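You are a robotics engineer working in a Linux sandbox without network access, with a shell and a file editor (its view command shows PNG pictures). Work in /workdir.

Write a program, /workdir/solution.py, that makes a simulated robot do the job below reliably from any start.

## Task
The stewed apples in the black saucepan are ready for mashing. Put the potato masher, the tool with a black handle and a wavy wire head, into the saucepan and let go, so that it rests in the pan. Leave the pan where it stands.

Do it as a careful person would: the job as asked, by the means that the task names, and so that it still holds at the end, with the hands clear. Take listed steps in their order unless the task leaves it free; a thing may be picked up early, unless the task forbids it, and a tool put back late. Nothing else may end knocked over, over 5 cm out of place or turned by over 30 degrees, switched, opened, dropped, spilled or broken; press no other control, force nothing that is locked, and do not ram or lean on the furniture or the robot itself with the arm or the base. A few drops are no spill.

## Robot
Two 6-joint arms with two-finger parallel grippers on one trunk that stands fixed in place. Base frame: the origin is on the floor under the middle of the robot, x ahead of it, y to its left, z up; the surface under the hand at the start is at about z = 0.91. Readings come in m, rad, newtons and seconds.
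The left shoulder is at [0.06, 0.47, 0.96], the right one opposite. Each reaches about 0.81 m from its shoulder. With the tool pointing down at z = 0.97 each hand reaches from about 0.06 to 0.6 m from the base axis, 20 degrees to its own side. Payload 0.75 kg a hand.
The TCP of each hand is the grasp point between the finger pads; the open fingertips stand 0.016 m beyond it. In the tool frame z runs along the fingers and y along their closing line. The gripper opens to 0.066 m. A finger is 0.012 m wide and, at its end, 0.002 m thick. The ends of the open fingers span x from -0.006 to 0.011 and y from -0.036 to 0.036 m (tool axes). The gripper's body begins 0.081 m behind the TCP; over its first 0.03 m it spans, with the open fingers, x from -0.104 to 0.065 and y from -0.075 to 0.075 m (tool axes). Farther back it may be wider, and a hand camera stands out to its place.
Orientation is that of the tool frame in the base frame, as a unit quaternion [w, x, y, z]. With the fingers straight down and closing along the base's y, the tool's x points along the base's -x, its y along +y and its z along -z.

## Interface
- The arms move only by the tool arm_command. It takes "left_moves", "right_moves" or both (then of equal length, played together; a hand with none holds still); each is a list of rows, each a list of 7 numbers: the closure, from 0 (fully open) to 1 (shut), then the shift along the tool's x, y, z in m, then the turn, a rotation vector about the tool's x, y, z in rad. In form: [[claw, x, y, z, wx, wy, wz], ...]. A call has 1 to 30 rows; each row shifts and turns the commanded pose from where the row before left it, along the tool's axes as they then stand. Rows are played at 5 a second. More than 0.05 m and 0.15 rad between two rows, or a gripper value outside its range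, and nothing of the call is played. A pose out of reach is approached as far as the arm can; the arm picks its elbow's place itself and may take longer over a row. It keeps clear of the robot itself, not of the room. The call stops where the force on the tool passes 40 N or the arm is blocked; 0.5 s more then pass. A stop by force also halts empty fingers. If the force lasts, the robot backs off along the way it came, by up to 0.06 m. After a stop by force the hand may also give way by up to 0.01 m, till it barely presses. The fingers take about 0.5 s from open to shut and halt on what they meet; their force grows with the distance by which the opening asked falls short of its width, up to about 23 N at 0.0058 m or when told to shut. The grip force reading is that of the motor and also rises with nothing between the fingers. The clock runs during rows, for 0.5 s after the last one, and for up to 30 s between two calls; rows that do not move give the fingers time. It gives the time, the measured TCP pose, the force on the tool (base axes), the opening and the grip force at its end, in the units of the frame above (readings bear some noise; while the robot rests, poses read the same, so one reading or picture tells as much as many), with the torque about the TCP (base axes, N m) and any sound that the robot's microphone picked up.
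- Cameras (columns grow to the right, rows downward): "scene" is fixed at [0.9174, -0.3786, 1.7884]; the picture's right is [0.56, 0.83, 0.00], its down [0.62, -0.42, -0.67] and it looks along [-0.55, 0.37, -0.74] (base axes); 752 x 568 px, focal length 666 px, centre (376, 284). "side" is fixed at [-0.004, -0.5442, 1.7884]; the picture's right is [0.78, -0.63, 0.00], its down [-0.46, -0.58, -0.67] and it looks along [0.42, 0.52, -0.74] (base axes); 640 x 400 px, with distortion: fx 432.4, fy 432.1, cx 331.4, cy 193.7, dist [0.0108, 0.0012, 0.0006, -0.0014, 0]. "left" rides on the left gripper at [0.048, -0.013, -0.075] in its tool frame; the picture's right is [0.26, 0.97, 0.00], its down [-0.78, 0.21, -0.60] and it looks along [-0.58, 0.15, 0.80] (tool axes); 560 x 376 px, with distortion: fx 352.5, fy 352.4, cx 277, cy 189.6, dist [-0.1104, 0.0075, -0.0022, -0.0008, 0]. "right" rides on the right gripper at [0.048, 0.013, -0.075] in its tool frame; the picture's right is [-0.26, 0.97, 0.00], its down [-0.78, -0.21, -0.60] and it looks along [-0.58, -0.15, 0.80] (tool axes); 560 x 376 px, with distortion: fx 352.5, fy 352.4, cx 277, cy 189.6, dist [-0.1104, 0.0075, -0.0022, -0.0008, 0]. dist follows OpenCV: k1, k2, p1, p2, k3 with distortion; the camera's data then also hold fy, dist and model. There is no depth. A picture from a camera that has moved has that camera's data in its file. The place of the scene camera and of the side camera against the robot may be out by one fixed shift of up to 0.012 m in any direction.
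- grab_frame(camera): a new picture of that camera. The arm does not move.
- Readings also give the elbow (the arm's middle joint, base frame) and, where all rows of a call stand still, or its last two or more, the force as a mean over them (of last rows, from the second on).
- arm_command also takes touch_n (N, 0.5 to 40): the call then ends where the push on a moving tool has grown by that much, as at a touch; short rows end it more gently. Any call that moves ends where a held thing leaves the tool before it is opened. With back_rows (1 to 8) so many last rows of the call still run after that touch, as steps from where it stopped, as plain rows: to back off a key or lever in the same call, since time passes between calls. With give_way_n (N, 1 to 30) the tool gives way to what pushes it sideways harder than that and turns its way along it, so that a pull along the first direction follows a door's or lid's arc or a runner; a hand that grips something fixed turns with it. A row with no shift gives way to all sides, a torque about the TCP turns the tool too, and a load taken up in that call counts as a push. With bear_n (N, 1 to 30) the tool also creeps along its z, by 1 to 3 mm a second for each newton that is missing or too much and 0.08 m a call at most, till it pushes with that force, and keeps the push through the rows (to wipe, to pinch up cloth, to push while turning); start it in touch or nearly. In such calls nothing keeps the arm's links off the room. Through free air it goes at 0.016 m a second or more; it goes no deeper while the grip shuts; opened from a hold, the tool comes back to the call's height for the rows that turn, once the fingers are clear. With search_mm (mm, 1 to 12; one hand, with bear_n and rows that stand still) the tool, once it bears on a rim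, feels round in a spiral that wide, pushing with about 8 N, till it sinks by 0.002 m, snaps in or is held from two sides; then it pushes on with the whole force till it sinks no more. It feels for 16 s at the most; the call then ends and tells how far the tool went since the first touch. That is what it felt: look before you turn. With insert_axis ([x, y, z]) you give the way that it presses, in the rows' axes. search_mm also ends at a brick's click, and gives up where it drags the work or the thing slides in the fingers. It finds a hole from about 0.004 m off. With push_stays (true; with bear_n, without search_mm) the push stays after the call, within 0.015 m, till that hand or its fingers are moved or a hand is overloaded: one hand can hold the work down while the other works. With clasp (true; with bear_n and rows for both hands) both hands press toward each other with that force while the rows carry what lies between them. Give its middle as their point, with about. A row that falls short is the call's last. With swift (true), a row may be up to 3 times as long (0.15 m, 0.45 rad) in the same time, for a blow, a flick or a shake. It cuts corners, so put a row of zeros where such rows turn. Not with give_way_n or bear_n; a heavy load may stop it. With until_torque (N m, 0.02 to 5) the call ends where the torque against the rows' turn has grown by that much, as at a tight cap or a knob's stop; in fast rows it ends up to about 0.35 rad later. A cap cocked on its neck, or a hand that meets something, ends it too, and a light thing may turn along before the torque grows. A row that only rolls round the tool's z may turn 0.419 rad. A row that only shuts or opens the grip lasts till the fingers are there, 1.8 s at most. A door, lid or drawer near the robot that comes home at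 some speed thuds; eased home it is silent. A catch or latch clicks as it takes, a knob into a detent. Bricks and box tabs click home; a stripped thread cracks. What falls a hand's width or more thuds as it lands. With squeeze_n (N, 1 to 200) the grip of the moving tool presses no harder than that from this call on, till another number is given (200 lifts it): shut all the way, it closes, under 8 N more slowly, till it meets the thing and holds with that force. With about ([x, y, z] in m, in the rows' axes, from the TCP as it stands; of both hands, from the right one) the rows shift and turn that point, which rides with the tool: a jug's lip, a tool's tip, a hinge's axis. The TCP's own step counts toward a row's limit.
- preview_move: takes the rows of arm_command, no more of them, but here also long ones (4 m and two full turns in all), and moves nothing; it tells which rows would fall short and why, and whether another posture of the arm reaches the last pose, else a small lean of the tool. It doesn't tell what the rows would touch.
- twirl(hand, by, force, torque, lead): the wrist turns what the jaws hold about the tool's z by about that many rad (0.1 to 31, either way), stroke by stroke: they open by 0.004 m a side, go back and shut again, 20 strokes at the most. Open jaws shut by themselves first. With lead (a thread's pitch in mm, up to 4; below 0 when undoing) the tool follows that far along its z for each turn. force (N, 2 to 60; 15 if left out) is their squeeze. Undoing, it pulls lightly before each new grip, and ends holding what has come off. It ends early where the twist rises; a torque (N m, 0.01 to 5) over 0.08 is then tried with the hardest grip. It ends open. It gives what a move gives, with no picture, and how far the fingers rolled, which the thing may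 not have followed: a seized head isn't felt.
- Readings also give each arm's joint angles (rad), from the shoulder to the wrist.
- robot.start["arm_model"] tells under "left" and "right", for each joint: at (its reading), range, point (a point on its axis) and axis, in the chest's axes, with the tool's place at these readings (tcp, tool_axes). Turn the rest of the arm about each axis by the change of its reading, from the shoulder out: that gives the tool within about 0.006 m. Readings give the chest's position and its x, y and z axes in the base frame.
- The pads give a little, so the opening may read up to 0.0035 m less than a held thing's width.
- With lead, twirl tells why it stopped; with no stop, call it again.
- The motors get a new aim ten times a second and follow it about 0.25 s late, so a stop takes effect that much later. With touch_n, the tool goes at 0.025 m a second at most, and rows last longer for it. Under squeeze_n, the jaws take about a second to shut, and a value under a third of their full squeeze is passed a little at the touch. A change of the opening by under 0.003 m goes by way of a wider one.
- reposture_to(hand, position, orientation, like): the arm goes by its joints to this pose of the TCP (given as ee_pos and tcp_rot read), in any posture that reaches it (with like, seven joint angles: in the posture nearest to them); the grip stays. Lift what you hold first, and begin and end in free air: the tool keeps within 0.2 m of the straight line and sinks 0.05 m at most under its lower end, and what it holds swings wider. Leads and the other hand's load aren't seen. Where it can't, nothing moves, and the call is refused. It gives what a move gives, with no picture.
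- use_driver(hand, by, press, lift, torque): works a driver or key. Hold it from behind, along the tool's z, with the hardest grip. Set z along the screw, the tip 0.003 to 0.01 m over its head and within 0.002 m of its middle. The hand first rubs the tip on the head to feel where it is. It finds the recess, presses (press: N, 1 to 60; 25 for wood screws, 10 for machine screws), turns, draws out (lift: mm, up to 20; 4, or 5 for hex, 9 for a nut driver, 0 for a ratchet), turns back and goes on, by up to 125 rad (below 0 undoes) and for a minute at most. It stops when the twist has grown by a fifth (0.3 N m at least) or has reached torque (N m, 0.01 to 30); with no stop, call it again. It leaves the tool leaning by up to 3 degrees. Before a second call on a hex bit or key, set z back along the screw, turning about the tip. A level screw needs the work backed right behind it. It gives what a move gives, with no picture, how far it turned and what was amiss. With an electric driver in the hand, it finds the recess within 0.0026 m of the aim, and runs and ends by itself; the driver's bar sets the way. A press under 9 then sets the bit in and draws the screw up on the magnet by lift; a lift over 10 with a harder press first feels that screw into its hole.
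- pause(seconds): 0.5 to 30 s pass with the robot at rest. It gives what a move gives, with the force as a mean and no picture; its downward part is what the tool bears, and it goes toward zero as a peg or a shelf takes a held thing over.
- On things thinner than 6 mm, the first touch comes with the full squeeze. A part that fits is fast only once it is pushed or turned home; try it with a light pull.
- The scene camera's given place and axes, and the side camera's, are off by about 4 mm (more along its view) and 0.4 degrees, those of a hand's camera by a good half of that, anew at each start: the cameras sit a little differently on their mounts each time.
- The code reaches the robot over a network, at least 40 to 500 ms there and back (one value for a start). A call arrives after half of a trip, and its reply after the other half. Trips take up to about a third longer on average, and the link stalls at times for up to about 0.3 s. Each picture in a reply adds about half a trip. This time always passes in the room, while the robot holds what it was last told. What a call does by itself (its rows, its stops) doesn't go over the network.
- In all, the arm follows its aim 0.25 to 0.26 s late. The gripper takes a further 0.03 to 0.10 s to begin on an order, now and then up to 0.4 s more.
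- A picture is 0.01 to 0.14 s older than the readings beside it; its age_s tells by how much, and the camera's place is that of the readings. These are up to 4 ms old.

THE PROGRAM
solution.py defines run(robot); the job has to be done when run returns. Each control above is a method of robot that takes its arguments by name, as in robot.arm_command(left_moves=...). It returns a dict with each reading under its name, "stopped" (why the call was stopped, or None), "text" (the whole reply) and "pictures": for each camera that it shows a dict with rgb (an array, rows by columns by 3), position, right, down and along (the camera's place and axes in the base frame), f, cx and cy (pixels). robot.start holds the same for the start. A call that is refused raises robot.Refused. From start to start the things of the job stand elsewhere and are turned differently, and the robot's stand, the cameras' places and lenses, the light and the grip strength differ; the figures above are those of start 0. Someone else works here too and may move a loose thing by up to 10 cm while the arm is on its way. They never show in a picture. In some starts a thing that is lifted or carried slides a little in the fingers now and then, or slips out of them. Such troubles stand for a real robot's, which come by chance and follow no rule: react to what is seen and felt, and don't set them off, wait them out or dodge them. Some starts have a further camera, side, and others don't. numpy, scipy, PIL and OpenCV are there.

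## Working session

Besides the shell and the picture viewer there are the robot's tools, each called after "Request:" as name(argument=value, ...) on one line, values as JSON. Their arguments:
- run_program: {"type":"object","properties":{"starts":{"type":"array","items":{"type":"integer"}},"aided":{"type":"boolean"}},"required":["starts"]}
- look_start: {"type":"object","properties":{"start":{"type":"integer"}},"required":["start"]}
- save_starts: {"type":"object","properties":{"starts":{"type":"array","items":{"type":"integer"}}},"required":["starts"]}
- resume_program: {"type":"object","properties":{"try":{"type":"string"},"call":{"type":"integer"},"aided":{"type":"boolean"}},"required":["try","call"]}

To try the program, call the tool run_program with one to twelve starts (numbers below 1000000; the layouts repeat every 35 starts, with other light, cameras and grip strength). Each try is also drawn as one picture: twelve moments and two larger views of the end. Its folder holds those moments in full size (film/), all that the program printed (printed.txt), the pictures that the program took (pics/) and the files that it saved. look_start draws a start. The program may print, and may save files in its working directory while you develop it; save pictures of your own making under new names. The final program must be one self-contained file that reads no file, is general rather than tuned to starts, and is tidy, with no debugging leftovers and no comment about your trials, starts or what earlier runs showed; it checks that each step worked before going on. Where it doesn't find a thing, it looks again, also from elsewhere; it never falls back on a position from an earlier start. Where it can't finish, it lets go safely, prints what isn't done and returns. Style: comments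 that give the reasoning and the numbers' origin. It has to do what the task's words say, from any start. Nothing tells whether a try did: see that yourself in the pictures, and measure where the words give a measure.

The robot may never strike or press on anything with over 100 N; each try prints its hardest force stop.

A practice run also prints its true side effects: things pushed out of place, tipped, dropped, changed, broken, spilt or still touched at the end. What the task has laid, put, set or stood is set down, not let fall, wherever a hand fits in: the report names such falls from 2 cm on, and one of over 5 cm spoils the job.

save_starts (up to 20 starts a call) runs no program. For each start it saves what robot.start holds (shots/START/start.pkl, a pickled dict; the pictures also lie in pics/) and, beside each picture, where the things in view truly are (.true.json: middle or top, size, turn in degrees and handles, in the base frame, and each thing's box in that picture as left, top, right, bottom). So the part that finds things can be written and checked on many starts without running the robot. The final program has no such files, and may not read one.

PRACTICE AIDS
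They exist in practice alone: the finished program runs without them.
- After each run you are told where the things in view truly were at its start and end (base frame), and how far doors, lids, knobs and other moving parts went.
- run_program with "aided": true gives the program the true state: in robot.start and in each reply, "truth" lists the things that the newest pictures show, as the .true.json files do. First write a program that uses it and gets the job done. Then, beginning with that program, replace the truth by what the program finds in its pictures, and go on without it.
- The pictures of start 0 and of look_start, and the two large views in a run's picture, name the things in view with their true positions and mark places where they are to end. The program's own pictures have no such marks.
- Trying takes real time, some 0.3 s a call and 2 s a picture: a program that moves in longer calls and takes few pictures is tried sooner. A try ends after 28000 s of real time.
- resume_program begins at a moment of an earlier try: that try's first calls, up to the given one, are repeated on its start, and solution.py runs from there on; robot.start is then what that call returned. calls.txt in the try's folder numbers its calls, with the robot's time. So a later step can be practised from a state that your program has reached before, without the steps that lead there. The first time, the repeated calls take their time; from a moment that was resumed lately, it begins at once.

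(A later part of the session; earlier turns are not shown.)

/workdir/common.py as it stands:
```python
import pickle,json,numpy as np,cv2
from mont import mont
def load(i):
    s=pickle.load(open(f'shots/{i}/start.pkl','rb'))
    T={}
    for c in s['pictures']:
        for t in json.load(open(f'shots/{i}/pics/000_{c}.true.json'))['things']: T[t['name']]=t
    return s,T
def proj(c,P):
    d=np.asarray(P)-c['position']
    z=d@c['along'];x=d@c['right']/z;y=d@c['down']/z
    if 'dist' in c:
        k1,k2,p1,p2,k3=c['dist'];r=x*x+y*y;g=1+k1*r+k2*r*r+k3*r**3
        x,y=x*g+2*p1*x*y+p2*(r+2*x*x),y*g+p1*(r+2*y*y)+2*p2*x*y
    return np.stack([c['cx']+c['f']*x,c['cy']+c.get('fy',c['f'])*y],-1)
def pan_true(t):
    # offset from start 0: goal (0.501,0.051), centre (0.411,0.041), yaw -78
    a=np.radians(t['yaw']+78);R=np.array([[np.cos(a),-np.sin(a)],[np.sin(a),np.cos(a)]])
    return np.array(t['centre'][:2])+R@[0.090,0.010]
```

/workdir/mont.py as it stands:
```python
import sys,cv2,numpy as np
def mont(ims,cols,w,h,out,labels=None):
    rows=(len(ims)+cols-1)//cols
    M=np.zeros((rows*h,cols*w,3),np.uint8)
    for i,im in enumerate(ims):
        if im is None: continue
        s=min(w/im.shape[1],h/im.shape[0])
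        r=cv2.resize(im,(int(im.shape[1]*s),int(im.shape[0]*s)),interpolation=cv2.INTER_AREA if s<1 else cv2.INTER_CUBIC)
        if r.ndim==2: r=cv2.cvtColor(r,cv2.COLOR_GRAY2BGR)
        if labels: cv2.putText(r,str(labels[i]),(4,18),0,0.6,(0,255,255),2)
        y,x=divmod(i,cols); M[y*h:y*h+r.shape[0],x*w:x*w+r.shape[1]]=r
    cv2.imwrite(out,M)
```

View /workdir/v/z.png

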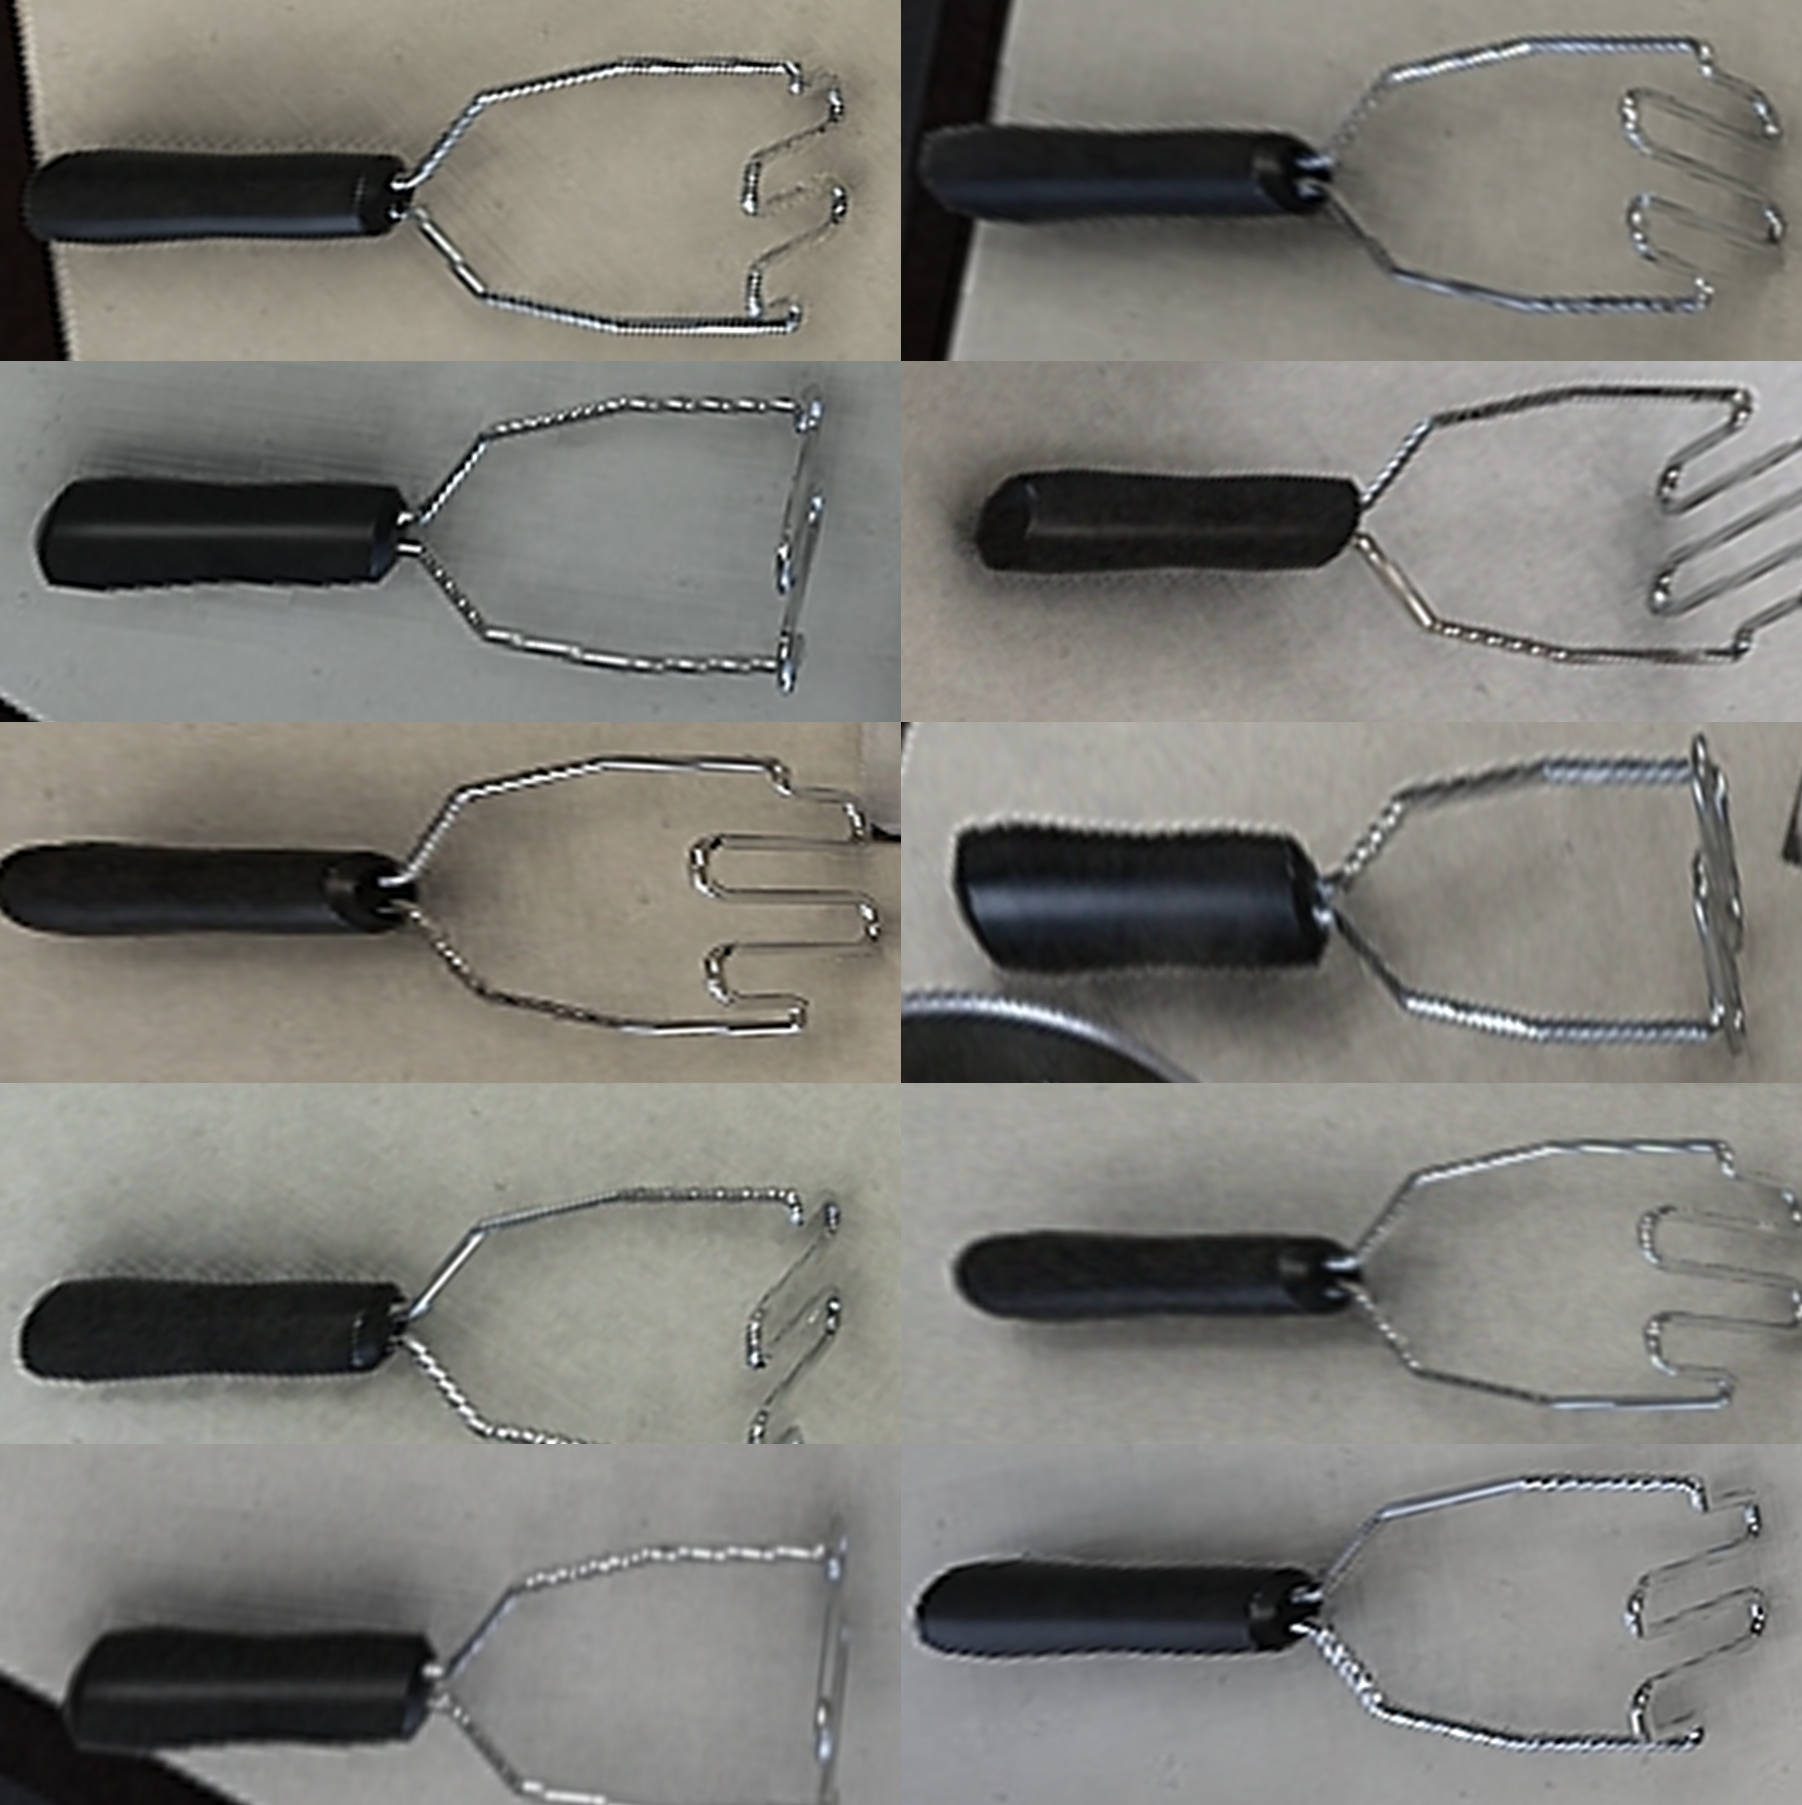

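```bash
cd /workdir; python -c "
from common import *
ims=[]
for i,h,cam in [(21,'right','scene'),(12,'right','scene'),(11,'left','scene'),(19,'left','scene'),(22,'left','scene'),(0,'left','side'),(12,'left','scene'),(33,'right','scene')]:
    s,T=load(i);c=s['pictures'][cam];p=np.array(s[h+'_ee_pos'])
    im=cv2.resize((255*(c['rgb'][...,::-1]/255.)**.5).astype(np.uint8),None,fx=4,fy=4,interpolation=cv2.INTER_CUBIC)
    for P,col in ((p,(0,0,255)),(s['pictures'][h]['position'],(0,255,0))):
        cv2.circle(im,tuple((proj(c,P)*4+1.5).astype(int)),4,col,-1)
    q=(proj(c,p+[0,0,.07])*4).astype(int)
    ims.append(im[max(0,q[1]-330):q[1]+330,max(0,q[0]-330):q[0]+330])
mont(ims,4,400,400,'v/z.png')
"
```

```text
(no output)
```

View /workdir/v/z.png

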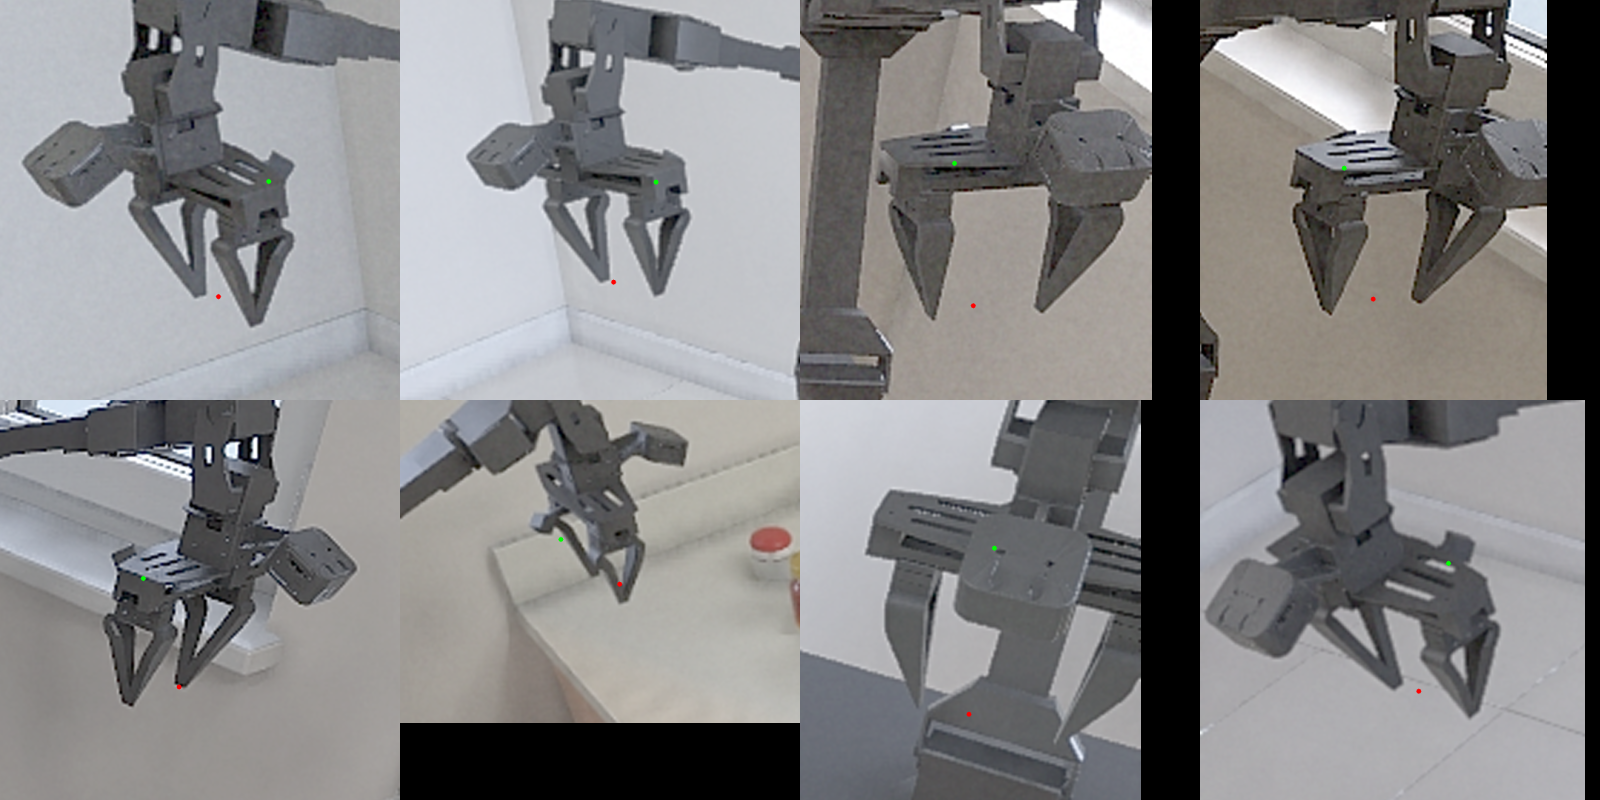

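```bash
cd /workdir; cat > base_exp.py <<'E'
import numpy as np, pickle
from scipy.spatial.transform import Rotation as Rot
np.set_printoptions(precision=4,suppress=True,linewidth=200)
def rot(axis,a): return Rot.from_euler(axis,a).as_matrix()
def pose(R,p):
    T=np.eye(4);T[:3,:3]=R;T[:3,3]=p;return T
inv=np.linalg.inv
rad=np.radians
def lying(c,yaw):
    R=rot('z',yaw+np.pi)@rot('y',rad(4))
    return pose(R,np.r_[c[:2],.933]-R[:,0]*.125)
def grasp(s,beta,gamma,flip,w=0.002):
    z=np.array([-np.sin(beta),0,-np.cos(beta)]);y=np.array([0,-1.,0])*flip
    return pose(rot('x',gamma)@np.c_[np.cross(y,z),y,z],[s,0,w])
def rest(pan,psi,phi,slope,d,z):
    R=rot('z',psi)@rot('y',-slope)@rot('x',phi)
    return pose(R,[pan[0]-d*np.cos(psi),pan[1]-d*np.sin(psi),z])
def ik(T,hand):
    w=T[:3,3]-.2*T[:3,2]-[.06,.47 if hand=='left' else -.47,.96]
    q1=np.arctan2(w[1],w[0]);r=np.hypot(*w[:2]);d=np.linalg.norm(w);a,b=.3058,.3
    if d>a+b: return d
    e=np.arccos((d*d-a*a-b*b)/(2*a*b));u=np.arctan2(r,w[2])-np.arctan2(b*np.sin(e),a+b*np.cos(e))
    W=(rot('z',q1)@rot('y',u+e)).T@T[:3,:3]
    return np.r_[d,q1,u-.197,e+.197,Rot.from_matrix(W).as_euler('ZYZ')]
class Arm:
    def __init__(s,robot,hand):
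        s.r=robot;s.h=hand;s.last=robot.start;s.cmd=s.meas();s.claw=0;s.log=[]
    def meas(s):
        q=s.last[s.h+'_tcp_rot'];return pose(Rot.from_quat(q,scalar_first=True).as_matrix(),s.last[s.h+'_ee_pos'])
    def go(s,T,step=.03,turn=.1,still=0,**kw):
        A=s.cmd;rv=Rot.from_matrix(A[:3,:3].T@T[:3,:3]).as_rotvec();dp=T[:3,3]-A[:3,3]
        n=max(1,int(np.ceil(max(np.linalg.norm(dp)/step,np.linalg.norm(rv)/turn))))
        rows=[[s.claw,*((A[:3,:3]@Rot.from_rotvec(rv*i/n).as_matrix()).T@dp/n),*(rv/n)] for i in range(n)]+[[s.claw,0,0,0,0,0,0]]*still
        rows=np.array(rows).tolist()
        for i in range(0,len(rows),30):
            s.last=s.r.arm_command(**{s.h+'_moves':rows[i:i+30]},**kw)
            if s.last['stopped']:break
        s.cmd=T;M=s.meas();L=s.last
        print('t',L['clock'],'cmd',T[:3,3],'err',M[:3,3]-T[:3,3],np.degrees(Rot.from_matrix(M[:3,:3]@T[:3,:3].T).as_rotvec()).round(1),'F',L[s.h+'_ft_force'],L[s.h+'_torque'],'w',L[s.h+'_gripper_width'],L[s.h+'_grip_force'],L['stopped'],list(L['pictures']))
        print('    q',L[s.h+'_joint angles'],ik(T,s.h))
    def look(s,*cams):
        for c in cams:
            r=s.r.grab_frame(camera=c);s.log.append(r)
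            for t in r.get('truth',[]):
                if t['name']=='potato masher':print('   ',c,t)
        pickle.dump(s.log,open('log.pkl','wb'))
        return r
def up(T,d):
    T=T.copy();T[:3,3]+=d if np.ndim(d) else [0,0,d];return T
def truth(r):
    T={t['name']:t for t in r['truth']};m=T['potato masher'];t=T['saucepan']
    return lying(m['centre'],rad(m['yaw']-90)),np.array(t['centre'][:2])+rot('z',rad(t['yaw']+78))[:2,:2]@[.09,.01]
E
python -c "
from base_exp import *
M=lying([.414,-.253],rad(8));pan=[.501,.051]
for beta in (0,20,35):
  G=grasp(.17,rad(beta),0,1);print(beta,ik(M@G,'right'))
  for psi in (120,150,180,230,290,320):
    for phi in (-45,-30,0,30,45):
      q=ik(rest(pan,rad(psi),rad(phi),rad(30),.055,.947)@G,'right')
      if np.ndim(q): print('  ',psi,phi,q, ik(rest(pan,rad(psi),rad(phi),rad(0),.055,1.09)@G,'right'))
"
```

```text
0 [ 0.4004  0.615   0.0937  1.8945 -0.036   1.0916  0.491 ]
   120 -45 [ 0.5926  0.99    0.8298  0.6158 -0.0031  0.7842  2.2594] 0.6659797427733569
   150 -45 [0.5728 0.8592 0.6969 0.8601 0.6575 0.902  1.372 ] [0.5951 1.0351 0.7114 0.573  0.0098 1.0719 1.5575]
   180 -45 [0.5982 0.7328 0.8837 0.5137 0.8727 1.4692 0.9877] [0.569  0.8593 0.5267 0.898  0.5358 1.1297 0.7751]
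   290 45 [ 0.5845  0.9644  0.7692  0.7286 -0.8295  1.237  -1.0597] [ 0.5717  0.8107  0.5422  0.8717 -0.3762  1.0299 -1.0319]
   320 45 [ 0.5746  0.8287  0.7072  0.8415 -0.4739  0.7837 -1.6404] 0.6161736130588155
20 [ 0.3406  0.7168 -0.0568  2.1444 -0.3408  0.7261  0.7958]
   150 -45 [0.5828 0.9783 0.7085 0.7496 0.0998 0.9615 1.8235] [ 0.6021  1.162   0.8094  0.419  -0.4624  1.2007  1.8384]
   180 -45 [0.5712 0.8257 0.6374 0.8762 0.5536 1.1367 1.064 ] [0.5346 0.9832 0.3718 1.1768 0.1224 0.7558 1.0772]
   290 45 [ 0.5695  0.8559  0.6277  0.8933 -0.4292  1.0174 -1.2983] [ 0.5514  0.6759  0.4511  1.0513  0.1538  0.8066 -1.4472]
   320 45 [ 0.5981  0.7149  0.8345  0.5162  0.0787  1.0668 -2.0884] 0.6365386901944152
35 [ 0.2961  0.8077 -0.1137  2.3174 -0.8618  0.5394  1.3357]
   150 -45 [ 0.6007  1.068   0.8508  0.4564 -0.236   1.2137  2.0416] 0.6166595228808267
   180 -45 [0.5579 0.919  0.5507 0.9979 0.2289 0.9662 1.288 ] [ 0.5184  1.0887  0.3387  1.2845 -0.4193  0.6294  1.5721]
   180 -30 [0.5996 0.9381 0.7947 0.484  0.1292 1.4331 1.2345] [ 0.5581  1.1214  0.4657  0.9964 -0.4133  1.0034  1.391 ]
   290 45 [ 0.5671  0.7577  0.5987  0.9156 -0.0487  0.9662 -1.5866] [ 0.5468  0.5745  0.464   1.0872  0.6272  0.8212 -1.8535]
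```

```bash
cd /workdir; cat base_exp.py > solution.py; cat >> solution.py <<'E'
def run(robot):
    M,pan=truth(robot.start);A=Arm(robot,'right')
    G=grasp(.19,rad(10),0,1);T=M@G
    A.go(up(T,.12),still=2);print(A.last['text']);A.look('right','scene')
    A.go(up(T,.12),still=2)
    A.go(up(T,.05),still=2);A.look('right')
    A.go(up(T,.004),step=.01,still=2);A.look('right')
    A.claw=1;A.go(A.cmd,still=4);A.look('right','scene')
    A.go(up(T,.04),step=.01,still=2);A.look('right','scene')
    A.go(up(T,.17),still=2)
    psi,phi=rad(300),rad(50)
    A.go(rest(pan,psi,phi,0,.05,1.11)@G,still=2);A.look('right','scene','side')
    A.go(rest(pan,psi,phi,rad(35),.05,1.03)@G,step=.015,turn=.06,still=2);A.look('right','scene','side')
    for z in (1.0,.985,.97,.96,.95):
        A.go(rest(pan,psi,phi,rad(35),.05,z)@G,step=.005,still=2);A.look('scene')
    A.look('right','side')
    A.claw=.35;A.go(A.cmd,still=6);A.look('right','scene','side')
    A.go(up(A.cmd,-.08*A.cmd[:3,2]),step=.01,still=2);A.look('right','scene','side')
E
```

```text
(no output)
```

Request:
run_program(starts=[0], aided=true)

```text
start 0: the program ran to its end; ended at 43 s after 43 calls; force stops 0; side effects: none; picture: runs/003_start0/film.png
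truly, at the start (base frame, m): potato masher middle [0.414, -0.253, 0.939], turned 98.0 degrees; saucepan middle [0.411, 0.041, 0.981], turned -78.0 degrees; lid middle [0.6, 0.58, 1.002], turned 90.0 degrees; honey jar middle [0.6, 0.58, 0.958], turned 90.0 degrees; back right burner knob middle [0.617, -0.515, 0.926], turned to 0.0 degrees (shut 0.0, open 245.0); blender plug middle [0.63, 0.347, 0.978], turned 0.0 degrees; front right burner knob middle [0.617, -0.415, 0.926], turned to 230.0 degrees (shut 0.0, open 245.0)
truly, at the end (base frame, m): potato masher middle [0.413, -0.254, 0.939], turned 98.0 degrees; saucepan middle [0.411, 0.041, 0.981], turned -78.0 degrees; blender rotor middle [0.693, 0.054, 0.942], turned to 0.0 degrees (shut 0.0, open 360.0); lid middle [0.6, 0.58, 1.002], turned 90.0 degrees; honey jar middle [0.6, 0.58, 0.958], turned 90.0 degrees; blender plug middle [0.63, 0.347, 0.978], turned 0.0 degrees; front right burner knob middle [0.617, -0.415, 0.926], turned to 230.0 degrees (shut 0.0, open 245.0)
truly, parts that move: back right burner knob turns from 0 (shut) to 245 (open) degrees: 0 at the start, 0 to 0 on the way, 0 at the end; front right burner knob turns from 0 (shut) to 245 (open) degrees: 230 at the start, 230 to 230 on the way, 230 at the end; blender rotor turns from 0 (shut) to 360 (open) degrees: 0 at the start, 0 to 0 on the way, 0 at the end
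 2.4 -0.4] F [19.3, 24.3, 4.1] [-0.27, 0.3, -0.23] w 0.0 18.1 None []
    q [0.855, 0.675, 0.0, 0.883, -0.607, 0.942, -1.412] [ 0.5688  0.8575  0.6029  0.8992 -0.604   0.9317 -1.4122]
    scene {'name': 'potato masher', 'centre': [0.413, -0.254, 0.939], 'size': [0.092, 0.255, 0.065], 'yaw': 98.0, 'tilt': 1, 'foot_top_z': [0.905, 0.974]}
t 36.0 cmd [ 0.5521 -0.0406  1.06  ] err [ 0.0052  0.0025 -0.0306] [-2.3  1.5 -0.3] F [12.8, 16.0, 4.3] [-0.22, 0.11, -0.15] w 0.0 18.1 None []
    q [0.855, 0.658, 0.0, 0.923, -0.627, 0.908, -1.386] [ 0.5648  0.8575  0.6004  0.9369 -0.6195  0.9029 -1.3867]
    scene {'name': 'potato masher', 'centre': [0.413, -0.254, 0.939], 'size': [0.092, 0.255, 0.065], 'yaw': 98.0, 'tilt': 1, 'foot_top_z': [0.905, 0.974]}
    right {'name': 'potato masher', 'centre': [0.413, -0.254, 0.939], 'size': [0.092, 0.255, 0.065], 'yaw': 98.0, 'tilt': 1, 'foot_top_z': [0.905, 0.974]}
    side {'name': 'potato masher', 'centre': [0.413, -0.254, 0.939], 'size': [0.092, 0.255, 0.065], 'yaw': 98.0, 'tilt': 1, 'foot_top_z': [0.905, 0.974]}
t 39.0 cmd [ 0.5521 -0.0406  1.06  ] err [ 0.0043  0.0024 -0.0279] [-2.1  1.4 -0.2] F [6.3, 7.0, -0.1] [0.2, -0.27, 0.2] w 0.0428 0.1 None []
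    q [0.857, 0.651, 0.0, 0.925, -0.627, 0.909, -1.388] [ 0.5648  0.8575  0.6004  0.9369 -0.6195  0.9029 -1.3867]
    right {'name': 'potato masher', 'centre': [0.413, -0.254, 0.939], 'size': [0.092, 0.255, 0.065], 'yaw': 98.0, 'tilt': 1, 'foot_top_z': [0.905, 0.974]}
    scene {'name': 'potato masher', 'centre': [0.413, -0.254, 0.939], 'size': [0.092, 0.255, 0.065], 'yaw': 98.0, 'tilt': 1, 'foot_top_z': [0.905, 0.974]}
    side {'name': 'potato masher', 'centre': [0.413, -0.254, 0.939], 'size': [0.092, 0.255, 0.065], 'yaw': 98.0, 'tilt': 1, 'foot_top_z': [0.905, 0.974]}
t 42.5 cmd [ 0.491  -0.0555  1.1095] err [ 0.0061  0.0053 -0.0365] [-2.9  2.  -0. ] F [15.1, 18.4, 3.1] [0.3, -0.1, 0.26] w 0.0428 0.1 None []
    q [0.932, 0.454, 0.0, 1.117, -0.66, 0.97, -1.332] [ 0.5426  0.9353  0.3901  1.1189 -0.6567  0.972  -1.3301]
    right {'name': 'potato masher', 'centre': [0.413, -0.254, 0.939], 'size': [0.092, 0.255, 0.065], 'yaw': 98.0, 'tilt': 1, 'foot_top_z': [0.905, 0.974]}
    scene {'name': 'potato masher', 'centre': [0.413, -0.254, 0.939], 'size': [0.092, 0.255, 0.065], 'yaw': 98.0, 'tilt': 1, 'foot_top_z': [0.905, 0.974]}
    side {'name': 'potato masher', 'centre': [0.413, -0.254, 0.939], 'size': [0.092, 0.255, 0.065], 'yaw': 98.0, 'tilt': 1, 'foot_top_z': [0.905, 0.974]}
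```

```bash
cd /workdir; ls runs/003_start0 runs/003_start0/pics | head -50 | tr '\n' ' '; grep -v "'name'" runs/003_start0/printed.txt | head -60; python -c "
from common import *
import glob
f=sorted(glob.glob('runs/003_start0/pics/*.png'))[:6];print(f)
mont([cv2.imread(x) for x in f],3,560,420,'v/z.png')"
```

```text
runs/003_start0: calls.txt film film.png log.pkl pics printed.txt solution.py  runs/003_start0/pics: 000_left.json 000_left.png 000_right.json 000_right.png 000_scene.json 000_scene.png 000_side.json 000_side.png 002_right.json 002_right.png 003_scene.json 003_scene.png 006_right.json 006_right.png 009_right.json 009_right.png 011_right.json 011_right.png 012_scene.json 012_scene.png 014_right.json 014_right.png 015_scene.json 015_scene.png 019_right.json 019_right.png 020_scene.json 020_scene.png 021_side.json 021_side.png 023_right.json 023_right.png 024_scene.json 024_scene.png 025_side.json 025_side.png 027_scene.json 027_scene.png 029_scene.json 029_scene.png t 2.6 cmd [ 0.3497 -0.262   1.0505] err [-0.0014 -0.0008  0.0042] [ 0.1 -0.4  0.1] F [-1.0, -1.3, 5.9] [-0.24, 0.46, -0.1] w 0.0659 0.0 None []
    q [0.698, -0.155, 0.0, 1.785, -0.138, 1.3, 0.579] [ 0.4241  0.6942 -0.1471  1.7876 -0.1328  1.2945  0.5776]
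clock: 2.6
left_ee_pos: [0.3005, 0.4706, 1.1579]
left_tcp_rot: [-0.003, 0.0, 1.0, 0.0]
left_ft_force: [-1.6, 1.3, -1.7]
left_mean force: [-1.35, 0.97, -0.98]
left_torque: [-0.08, 0.05, -0.05]
left_gripper_width: 0.0659
left_grip_force: 0.0
left_joint angles: [-0.002, -0.335, 0.0, 1.585, 0.0, 1.901, -0.003]
left_elbow: [0.0169, 0.4701, 1.2629]
right_ee_pos: [0.3483, -0.2628, 1.0547]
right_tcp_rot: [0.125, -0.07, 0.99, 0.009]
right_ft_force: [-1.0, -1.3, 5.9]
right_mean force: [0.1, -1.12, 6.01]
right_torque: [-0.24, 0.46, -0.1]
right_gripper_width: 0.0659
right_grip_force: 0.0
right_joint angles: [0.698, -0.155, 0.0, 1.785, -0.138, 1.3, 0.579]
right_elbow: [0.0699, -0.4621, 1.266]
right joints allow a turn about the tool's z of: [2.443, -3.491]
chest position: [-0.0001, -0.0001, 0.9601]
chest axes: [[1.0, 0.0, 0.0], [0.0, 1.0, 0.0], [0.0, 0.0, 1.0]]
t 4.3 cmd [ 0.3497 -0.262   1.0505] err [-0.0015 -0.0007  0.0038] [-0.  -0.4  0.1] F [0.0, -0.8, 5.0] [-0.19, 0.38, -0.02] w 0.0659 0.0 None []
    q [0.698, -0.155, 0.0, 1.785, -0.138, 1.3, 0.579] [ 0.4241  0.6942 -0.1471  1.7876 -0.1328  1.2945  0.5776]
t 6.0 cmd [ 0.3497 -0.262   0.9805] err [-0.0004 -0.0001  0.0053] [ 0.  -0.5  0.4] F [-0.6, 1.6, 6.0] [-0.2, 0.41, -0.07] w 0.0659 0.1 None []
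    q [0.696, -0.113, 0.0, 1.974, -0.15, 1.07, 0.607] [ 0.3807  0.6942 -0.1042  1.9796 -0.1464  1.0619  0.6129]
t 8.3 cmd [ 0.3497 -0.262   0.9345] err [0.0015 0.0012 0.0045] [ 0.  -0.5  0.4] F [0.0, 1.2, 6.6] [-0.26, 0.4, -0.07] w 0.0659 0.0 None []
    q [0.696, -0.049, 0.0, 2.07, -0.166, 0.913, 0.637] [ 0.3568  0.6942 -0.0459  2.079  -0.1626  0.9061  0.642 ]
t 10.6 cmd [ 0.3497 -0.262   0.9345] err [0.0016 0.0007 0.0037] [ 0.1 -0.4  0.2] F [-0.5, 1.5, 7.7] [-0.35, 0.29, -0.13] w 0.0294 22.4 None []
    q [0.695, -0.049, 0.0, 2.07, -0.166, 0.911, 0.637] [ 0.3568  0.6942 -0.0459  2.079  -0.1626  0.9061  0.642 ]
t 13.6 cmd [ 0.3497 -0.262   0.9705] err [ 0.0005 -0.0019 -0.0089] [-1.4  0.8 -0.1] F [1.4, 0.5, 1.1] [-0.06, 0.19, -0.07] w 0.0 17.6 stopped in row 6 (right hand): the held thing left the tool; the commanded pose is now the measured one []
    q [0.695, -0.068, 0.0, 2.005, -0.161, 1.03, 0.623] [ 0.3752  0.6942 -0.0936  2.003  -0.1493  1.0283  0.6187]
t 16.1 cmd [ 0.3497 -0.262   1.1005] err [ 0.0047  0.0013 -0.0197] [-2.2  1.4 -0.4] F [0.3, -0.7, -7.8] [0.21, -0.42, 0.03] w 0.0 18.0 None []
    q [0.696, -0.105, 0.0, 1.637, -0.143, 1.447, 0.565] [ 0.4592  0.6942 -0.1448  1.6184 -0.1285  1.4601  0.5554]
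t 21.4 cmd [ 0.5697 -0.071   1.1113] err [ 0.0003  0.0017 -0.016 ] [-1.5  0.9 -0.3] F [-20.5, -13.2, -9.0] [0.18, -0.41, -0.11] w 0.0 18.4 None []
    q [0.644, 0.518, 0.0, 0.934, 0.096, 0.838, -1.564] [ 0.5661  0.6373  0.5002  0.9252  0.1173  0.8374 -1.5762]
t 25.3 cmd [ 0.5521 -0.0406  1.14  ] err [ 0.0035  0.0012 -0.016 ] [-0.9  1.  -0.5] F [-17.5, -21.8, -11.2] [0.36, -0.16, 0.25] w 0.0 17.8 None []
    q [0.855, 0.737, 0.0, 0.466, -0.511, 1.21, -1.602] [ 0.601   0.8575  0.7194  0.4489 -0.5076  1.2164 -1.6119]
t 28.2 cmd [ 0.5521 -0.0406  1.11  ] err [ 0.0064  0.0045 -0.0422] [-3.   2.5 -0.3] F [23.0, 27.0, 8.3] [-0.24, 0.37, -0.2] w 0.0 17.8 None []
    q [0.855, 0.705, 0.0, 0.698, -0.552, 1.073, -1.515] [ 0.5864  0.8575  0.6371  0.7043 -0.5476  1.0666 -1.5161]
t 30.3 cmd [ 0.5521 -0.0406  1.095 ] err [ 0.0056  0.0037 -0.0421] [-2.9  2.5 -0.4] F [21.6, 25.8, 5.8] [-0.2, 0.4, -0.21] w 0.0 18.1 None []
    q [0.855, 0.686, 0.0, 0.784, -0.571, 1.018, -1.475] [ 0.5796  0.8575  0.6187  0.7878 -0.5679  1.0115 -1.4762]
t 32.4 cmd [ 0.5521 -0.0406  1.08  ] err [ 0.0055  0.0037 -0.0412] [-2.9  2.4 -0.4] F [20.1, 23.8, 4.7] [-0.23, 0.38, -0.2] w 0.0 18.1 None []
    q [0.855, 0.679, 0.0, 0.845, -0.592, 0.972, -1.438] [ 0.573   0.8575  0.6074  0.8579 -0.5891  0.9622 -1.4376]
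t 34.1 cmd [ 0.5521 -0.0406  1.07  ] err [ 0.0055  0.0034 -0.0404] [-2.9  2.4 -0.4] F [19.3, 24.3, 4.1] [-0.27, 0.3, -0.23] w 0.0 18.1 None []
    q [0.855, 0.675, 0.0, 0.883, -0.607, 0.942, -1.412] [ 0.5688  0.8575  0.6029  0.8992 -0.604   0.9317 -1.4122]
t 36.0 cmd [ 0.5521 -0.0406  1.06  ] err [ 0.0052  0.0025 -0.0306] [-2.3  1.5 -0.3] F [12.8, 16.0, 4.3] [-0.22, 0.11, -0.15] w 0.0 18.1 None []
    q [0.855, 0.658, 0.0, 0.923, -0.627, 0.908, -1.386] [ 0.5648  0.8575  0.6004  0.9369 -0.6195  0.9029 -1.3867]
t 39.0 cmd [ 0.5521 -0.0406  1.06  ] err [ 0.0043  0.0024 -0.0279] [-2.1  1.4 -0.2] F [6.3, 7.0, -0.1] [0.2, -0.27, 0.2] w 0.0428 0.1 None []
    q [0.857, 0.651, 0.0, 0.925, -0.627, 0.909, -1.388] [ 0.5648  0.8575  0.6004  0.9369 -0.6195  0.9029 -1.3867]
t 42.5 cmd [ 0.491  -0.0555  1.1095] err [ 0.0061  0.0053 -0.0365] [-2.9  2.  -0. ] F [15.1, 18.4, 3.1] [0.3, -0.1, 0.26] w 0.0428 0.1 None []
    q [0.932, 0.454, 0.0, 1.117, -0.66, 0.97, -1.332] [ 0.5426  0.9353  0.3901  1.1189 -0.6567  0.972  -1.3301]
['runs/003_start0/pics/000_left.png', 'runs/003_start0/pics/000_right.png', 'runs/003_start0/pics/000_scene.png', 'runs/003_start0/pics/000_side.png', 'runs/003_start0/pics/002_right.png', 'runs/003_start0/pics/003_scene.png']
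```

View /workdir/v/z.png

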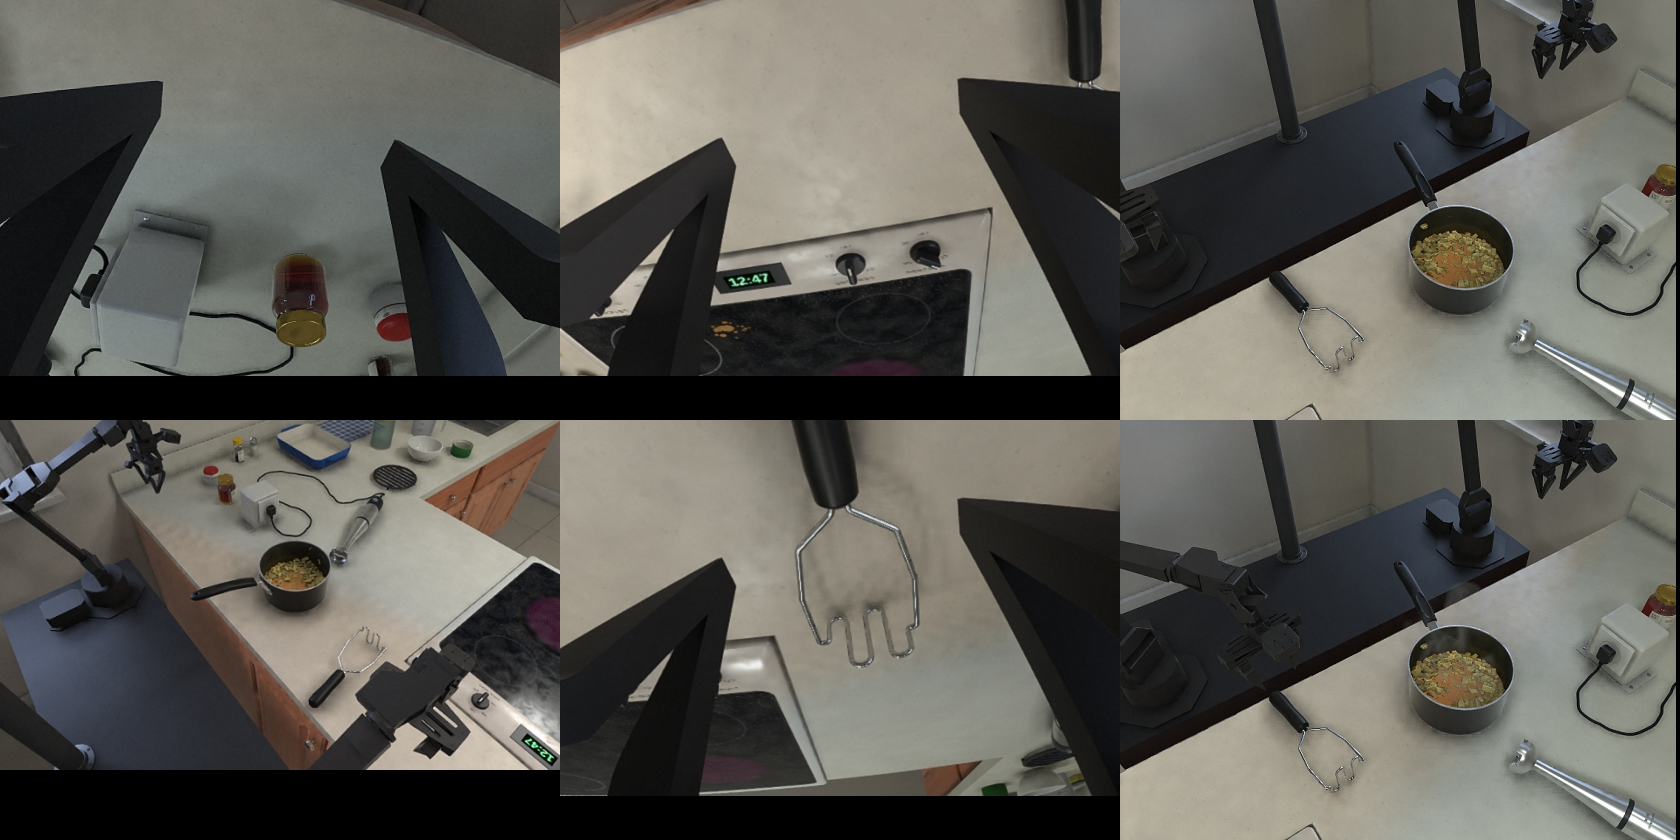

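```bash
cd /workdir; python -c "
from common import *
import glob
f=sorted(glob.glob('runs/003_start0/pics/*.png'))[6:18];print(f)
f=[f[i] for i in (0,1,2,4,9,10)]
mont([(255*(cv2.imread(x)/255.)**.7).astype(np.uint8) for x in f],3,560,400,'v/z.png')"
```

```text
['runs/003_start0/pics/006_right.png', 'runs/003_start0/pics/009_right.png', 'runs/003_start0/pics/011_right.png', 'runs/003_start0/pics/012_scene.png', 'runs/003_start0/pics/014_right.png', 'runs/003_start0/pics/015_scene.png', 'runs/003_start0/pics/019_right.png', 'runs/003_start0/pics/020_scene.png', 'runs/003_start0/pics/021_side.png', 'runs/003_start0/pics/023_right.png', 'runs/003_start0/pics/024_scene.png', 'runs/003_start0/pics/025_side.png']
```

View /workdir/v/z.png

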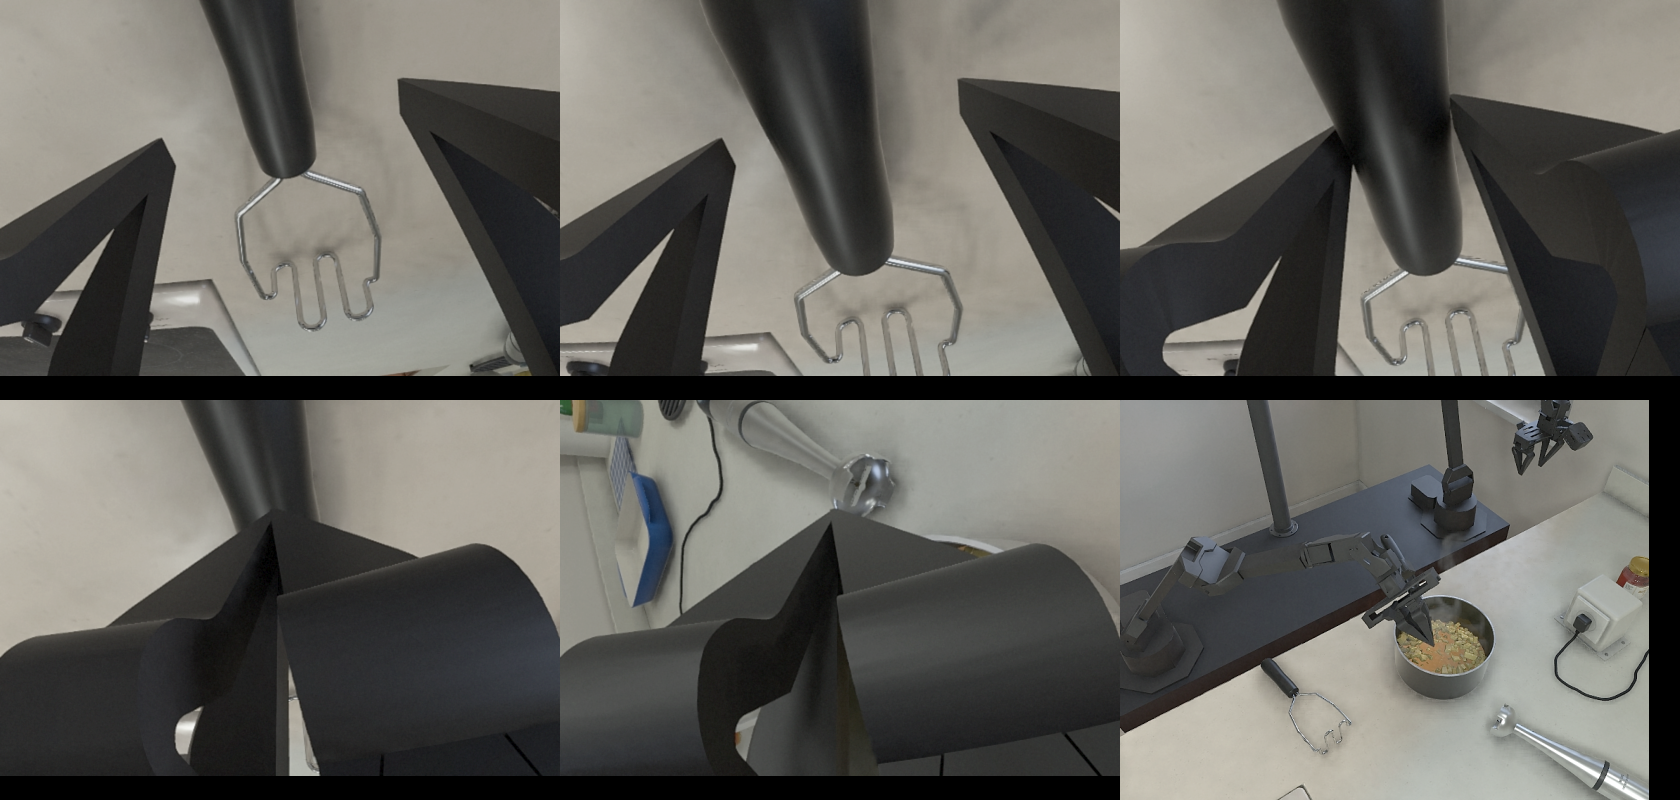

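```bash
cd /workdir; cat >> base_exp.py <<'E'
def fk(q,hand):
    u=q[1]+.197;R1=rot('z',q[0]);Rf=R1@rot('y',q[1]+q[2]);R=Rf@Rot.from_euler('ZYZ',q[3:]).as_matrix()
    return pose(R,np.array([.06,.47 if hand=='left' else -.47,.96])+.3058*(R1@rot('y',u))[:,2]+.3*Rf[:,2]+.2*R[:,2])
def servo(A,T,n=3,tol=.002,**kw):
    for i in range(n):
        qt,qm,qc=[ik(X,A.h)[1:] for X in (T,A.meas(),A.cmd)]
        lag=qc-qm;need=qt-qm
        off=np.where((lag*need>0)|(abs(need)<.002),lag,0)
        A.go(fk(qt+off,A.h),**kw)
        if A.last['stopped']: A.cmd=A.meas();break
        e=A.meas()[:3,3]-T[:3,3]
        print('      servo',i,'need',need.round(3),'lag',(ik(A.cmd,A.h)-ik(A.meas(),A.h))[1:].round(3),'err',e)
        if np.linalg.norm(e)<tol:break
E
sed -i "/print('    q'/d" base_exp.py
cat base_exp.py > solution.py; cat >> solution.py <<'E'
def run(robot):
    M,pan=truth(robot.start);A=Arm(robot,'right')
    G=grasp(.19,rad(15),0,1,0);T=M@G
    servo(A,up(T,.05),1);A.look('right')
    servo(A,up(T,.0),step=.01);A.look('right')
    A.claw=1;A.go(A.cmd,still=4);A.look('right','scene')
    servo(A,up(T,.04),1,step=.01);A.look('right','scene')
    servo(A,up(T,.16),1)
    psi,phi=rad(300),rad(50)
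    servo(A,rest(pan,psi,phi,0,.05,1.10)@G,2);A.look('right','scene','side')
    servo(A,rest(pan,psi,phi,rad(30),.05,1.0)@G,step=.015,turn=.06);A.look('right','scene','side')
    for z in (.98,.965,.95):
        servo(A,rest(pan,psi,phi,rad(35),.05,z)@G,step=.005);A.look('scene','right')
    A.look('side')
    A.claw=.35;A.go(A.cmd,still=6);A.look('right','scene','side')
    A.go(up(A.cmd,-.08*A.cmd[:3,2]),step=.01,still=2);A.look('right','scene','side')
E
```

```text
(no output)
```

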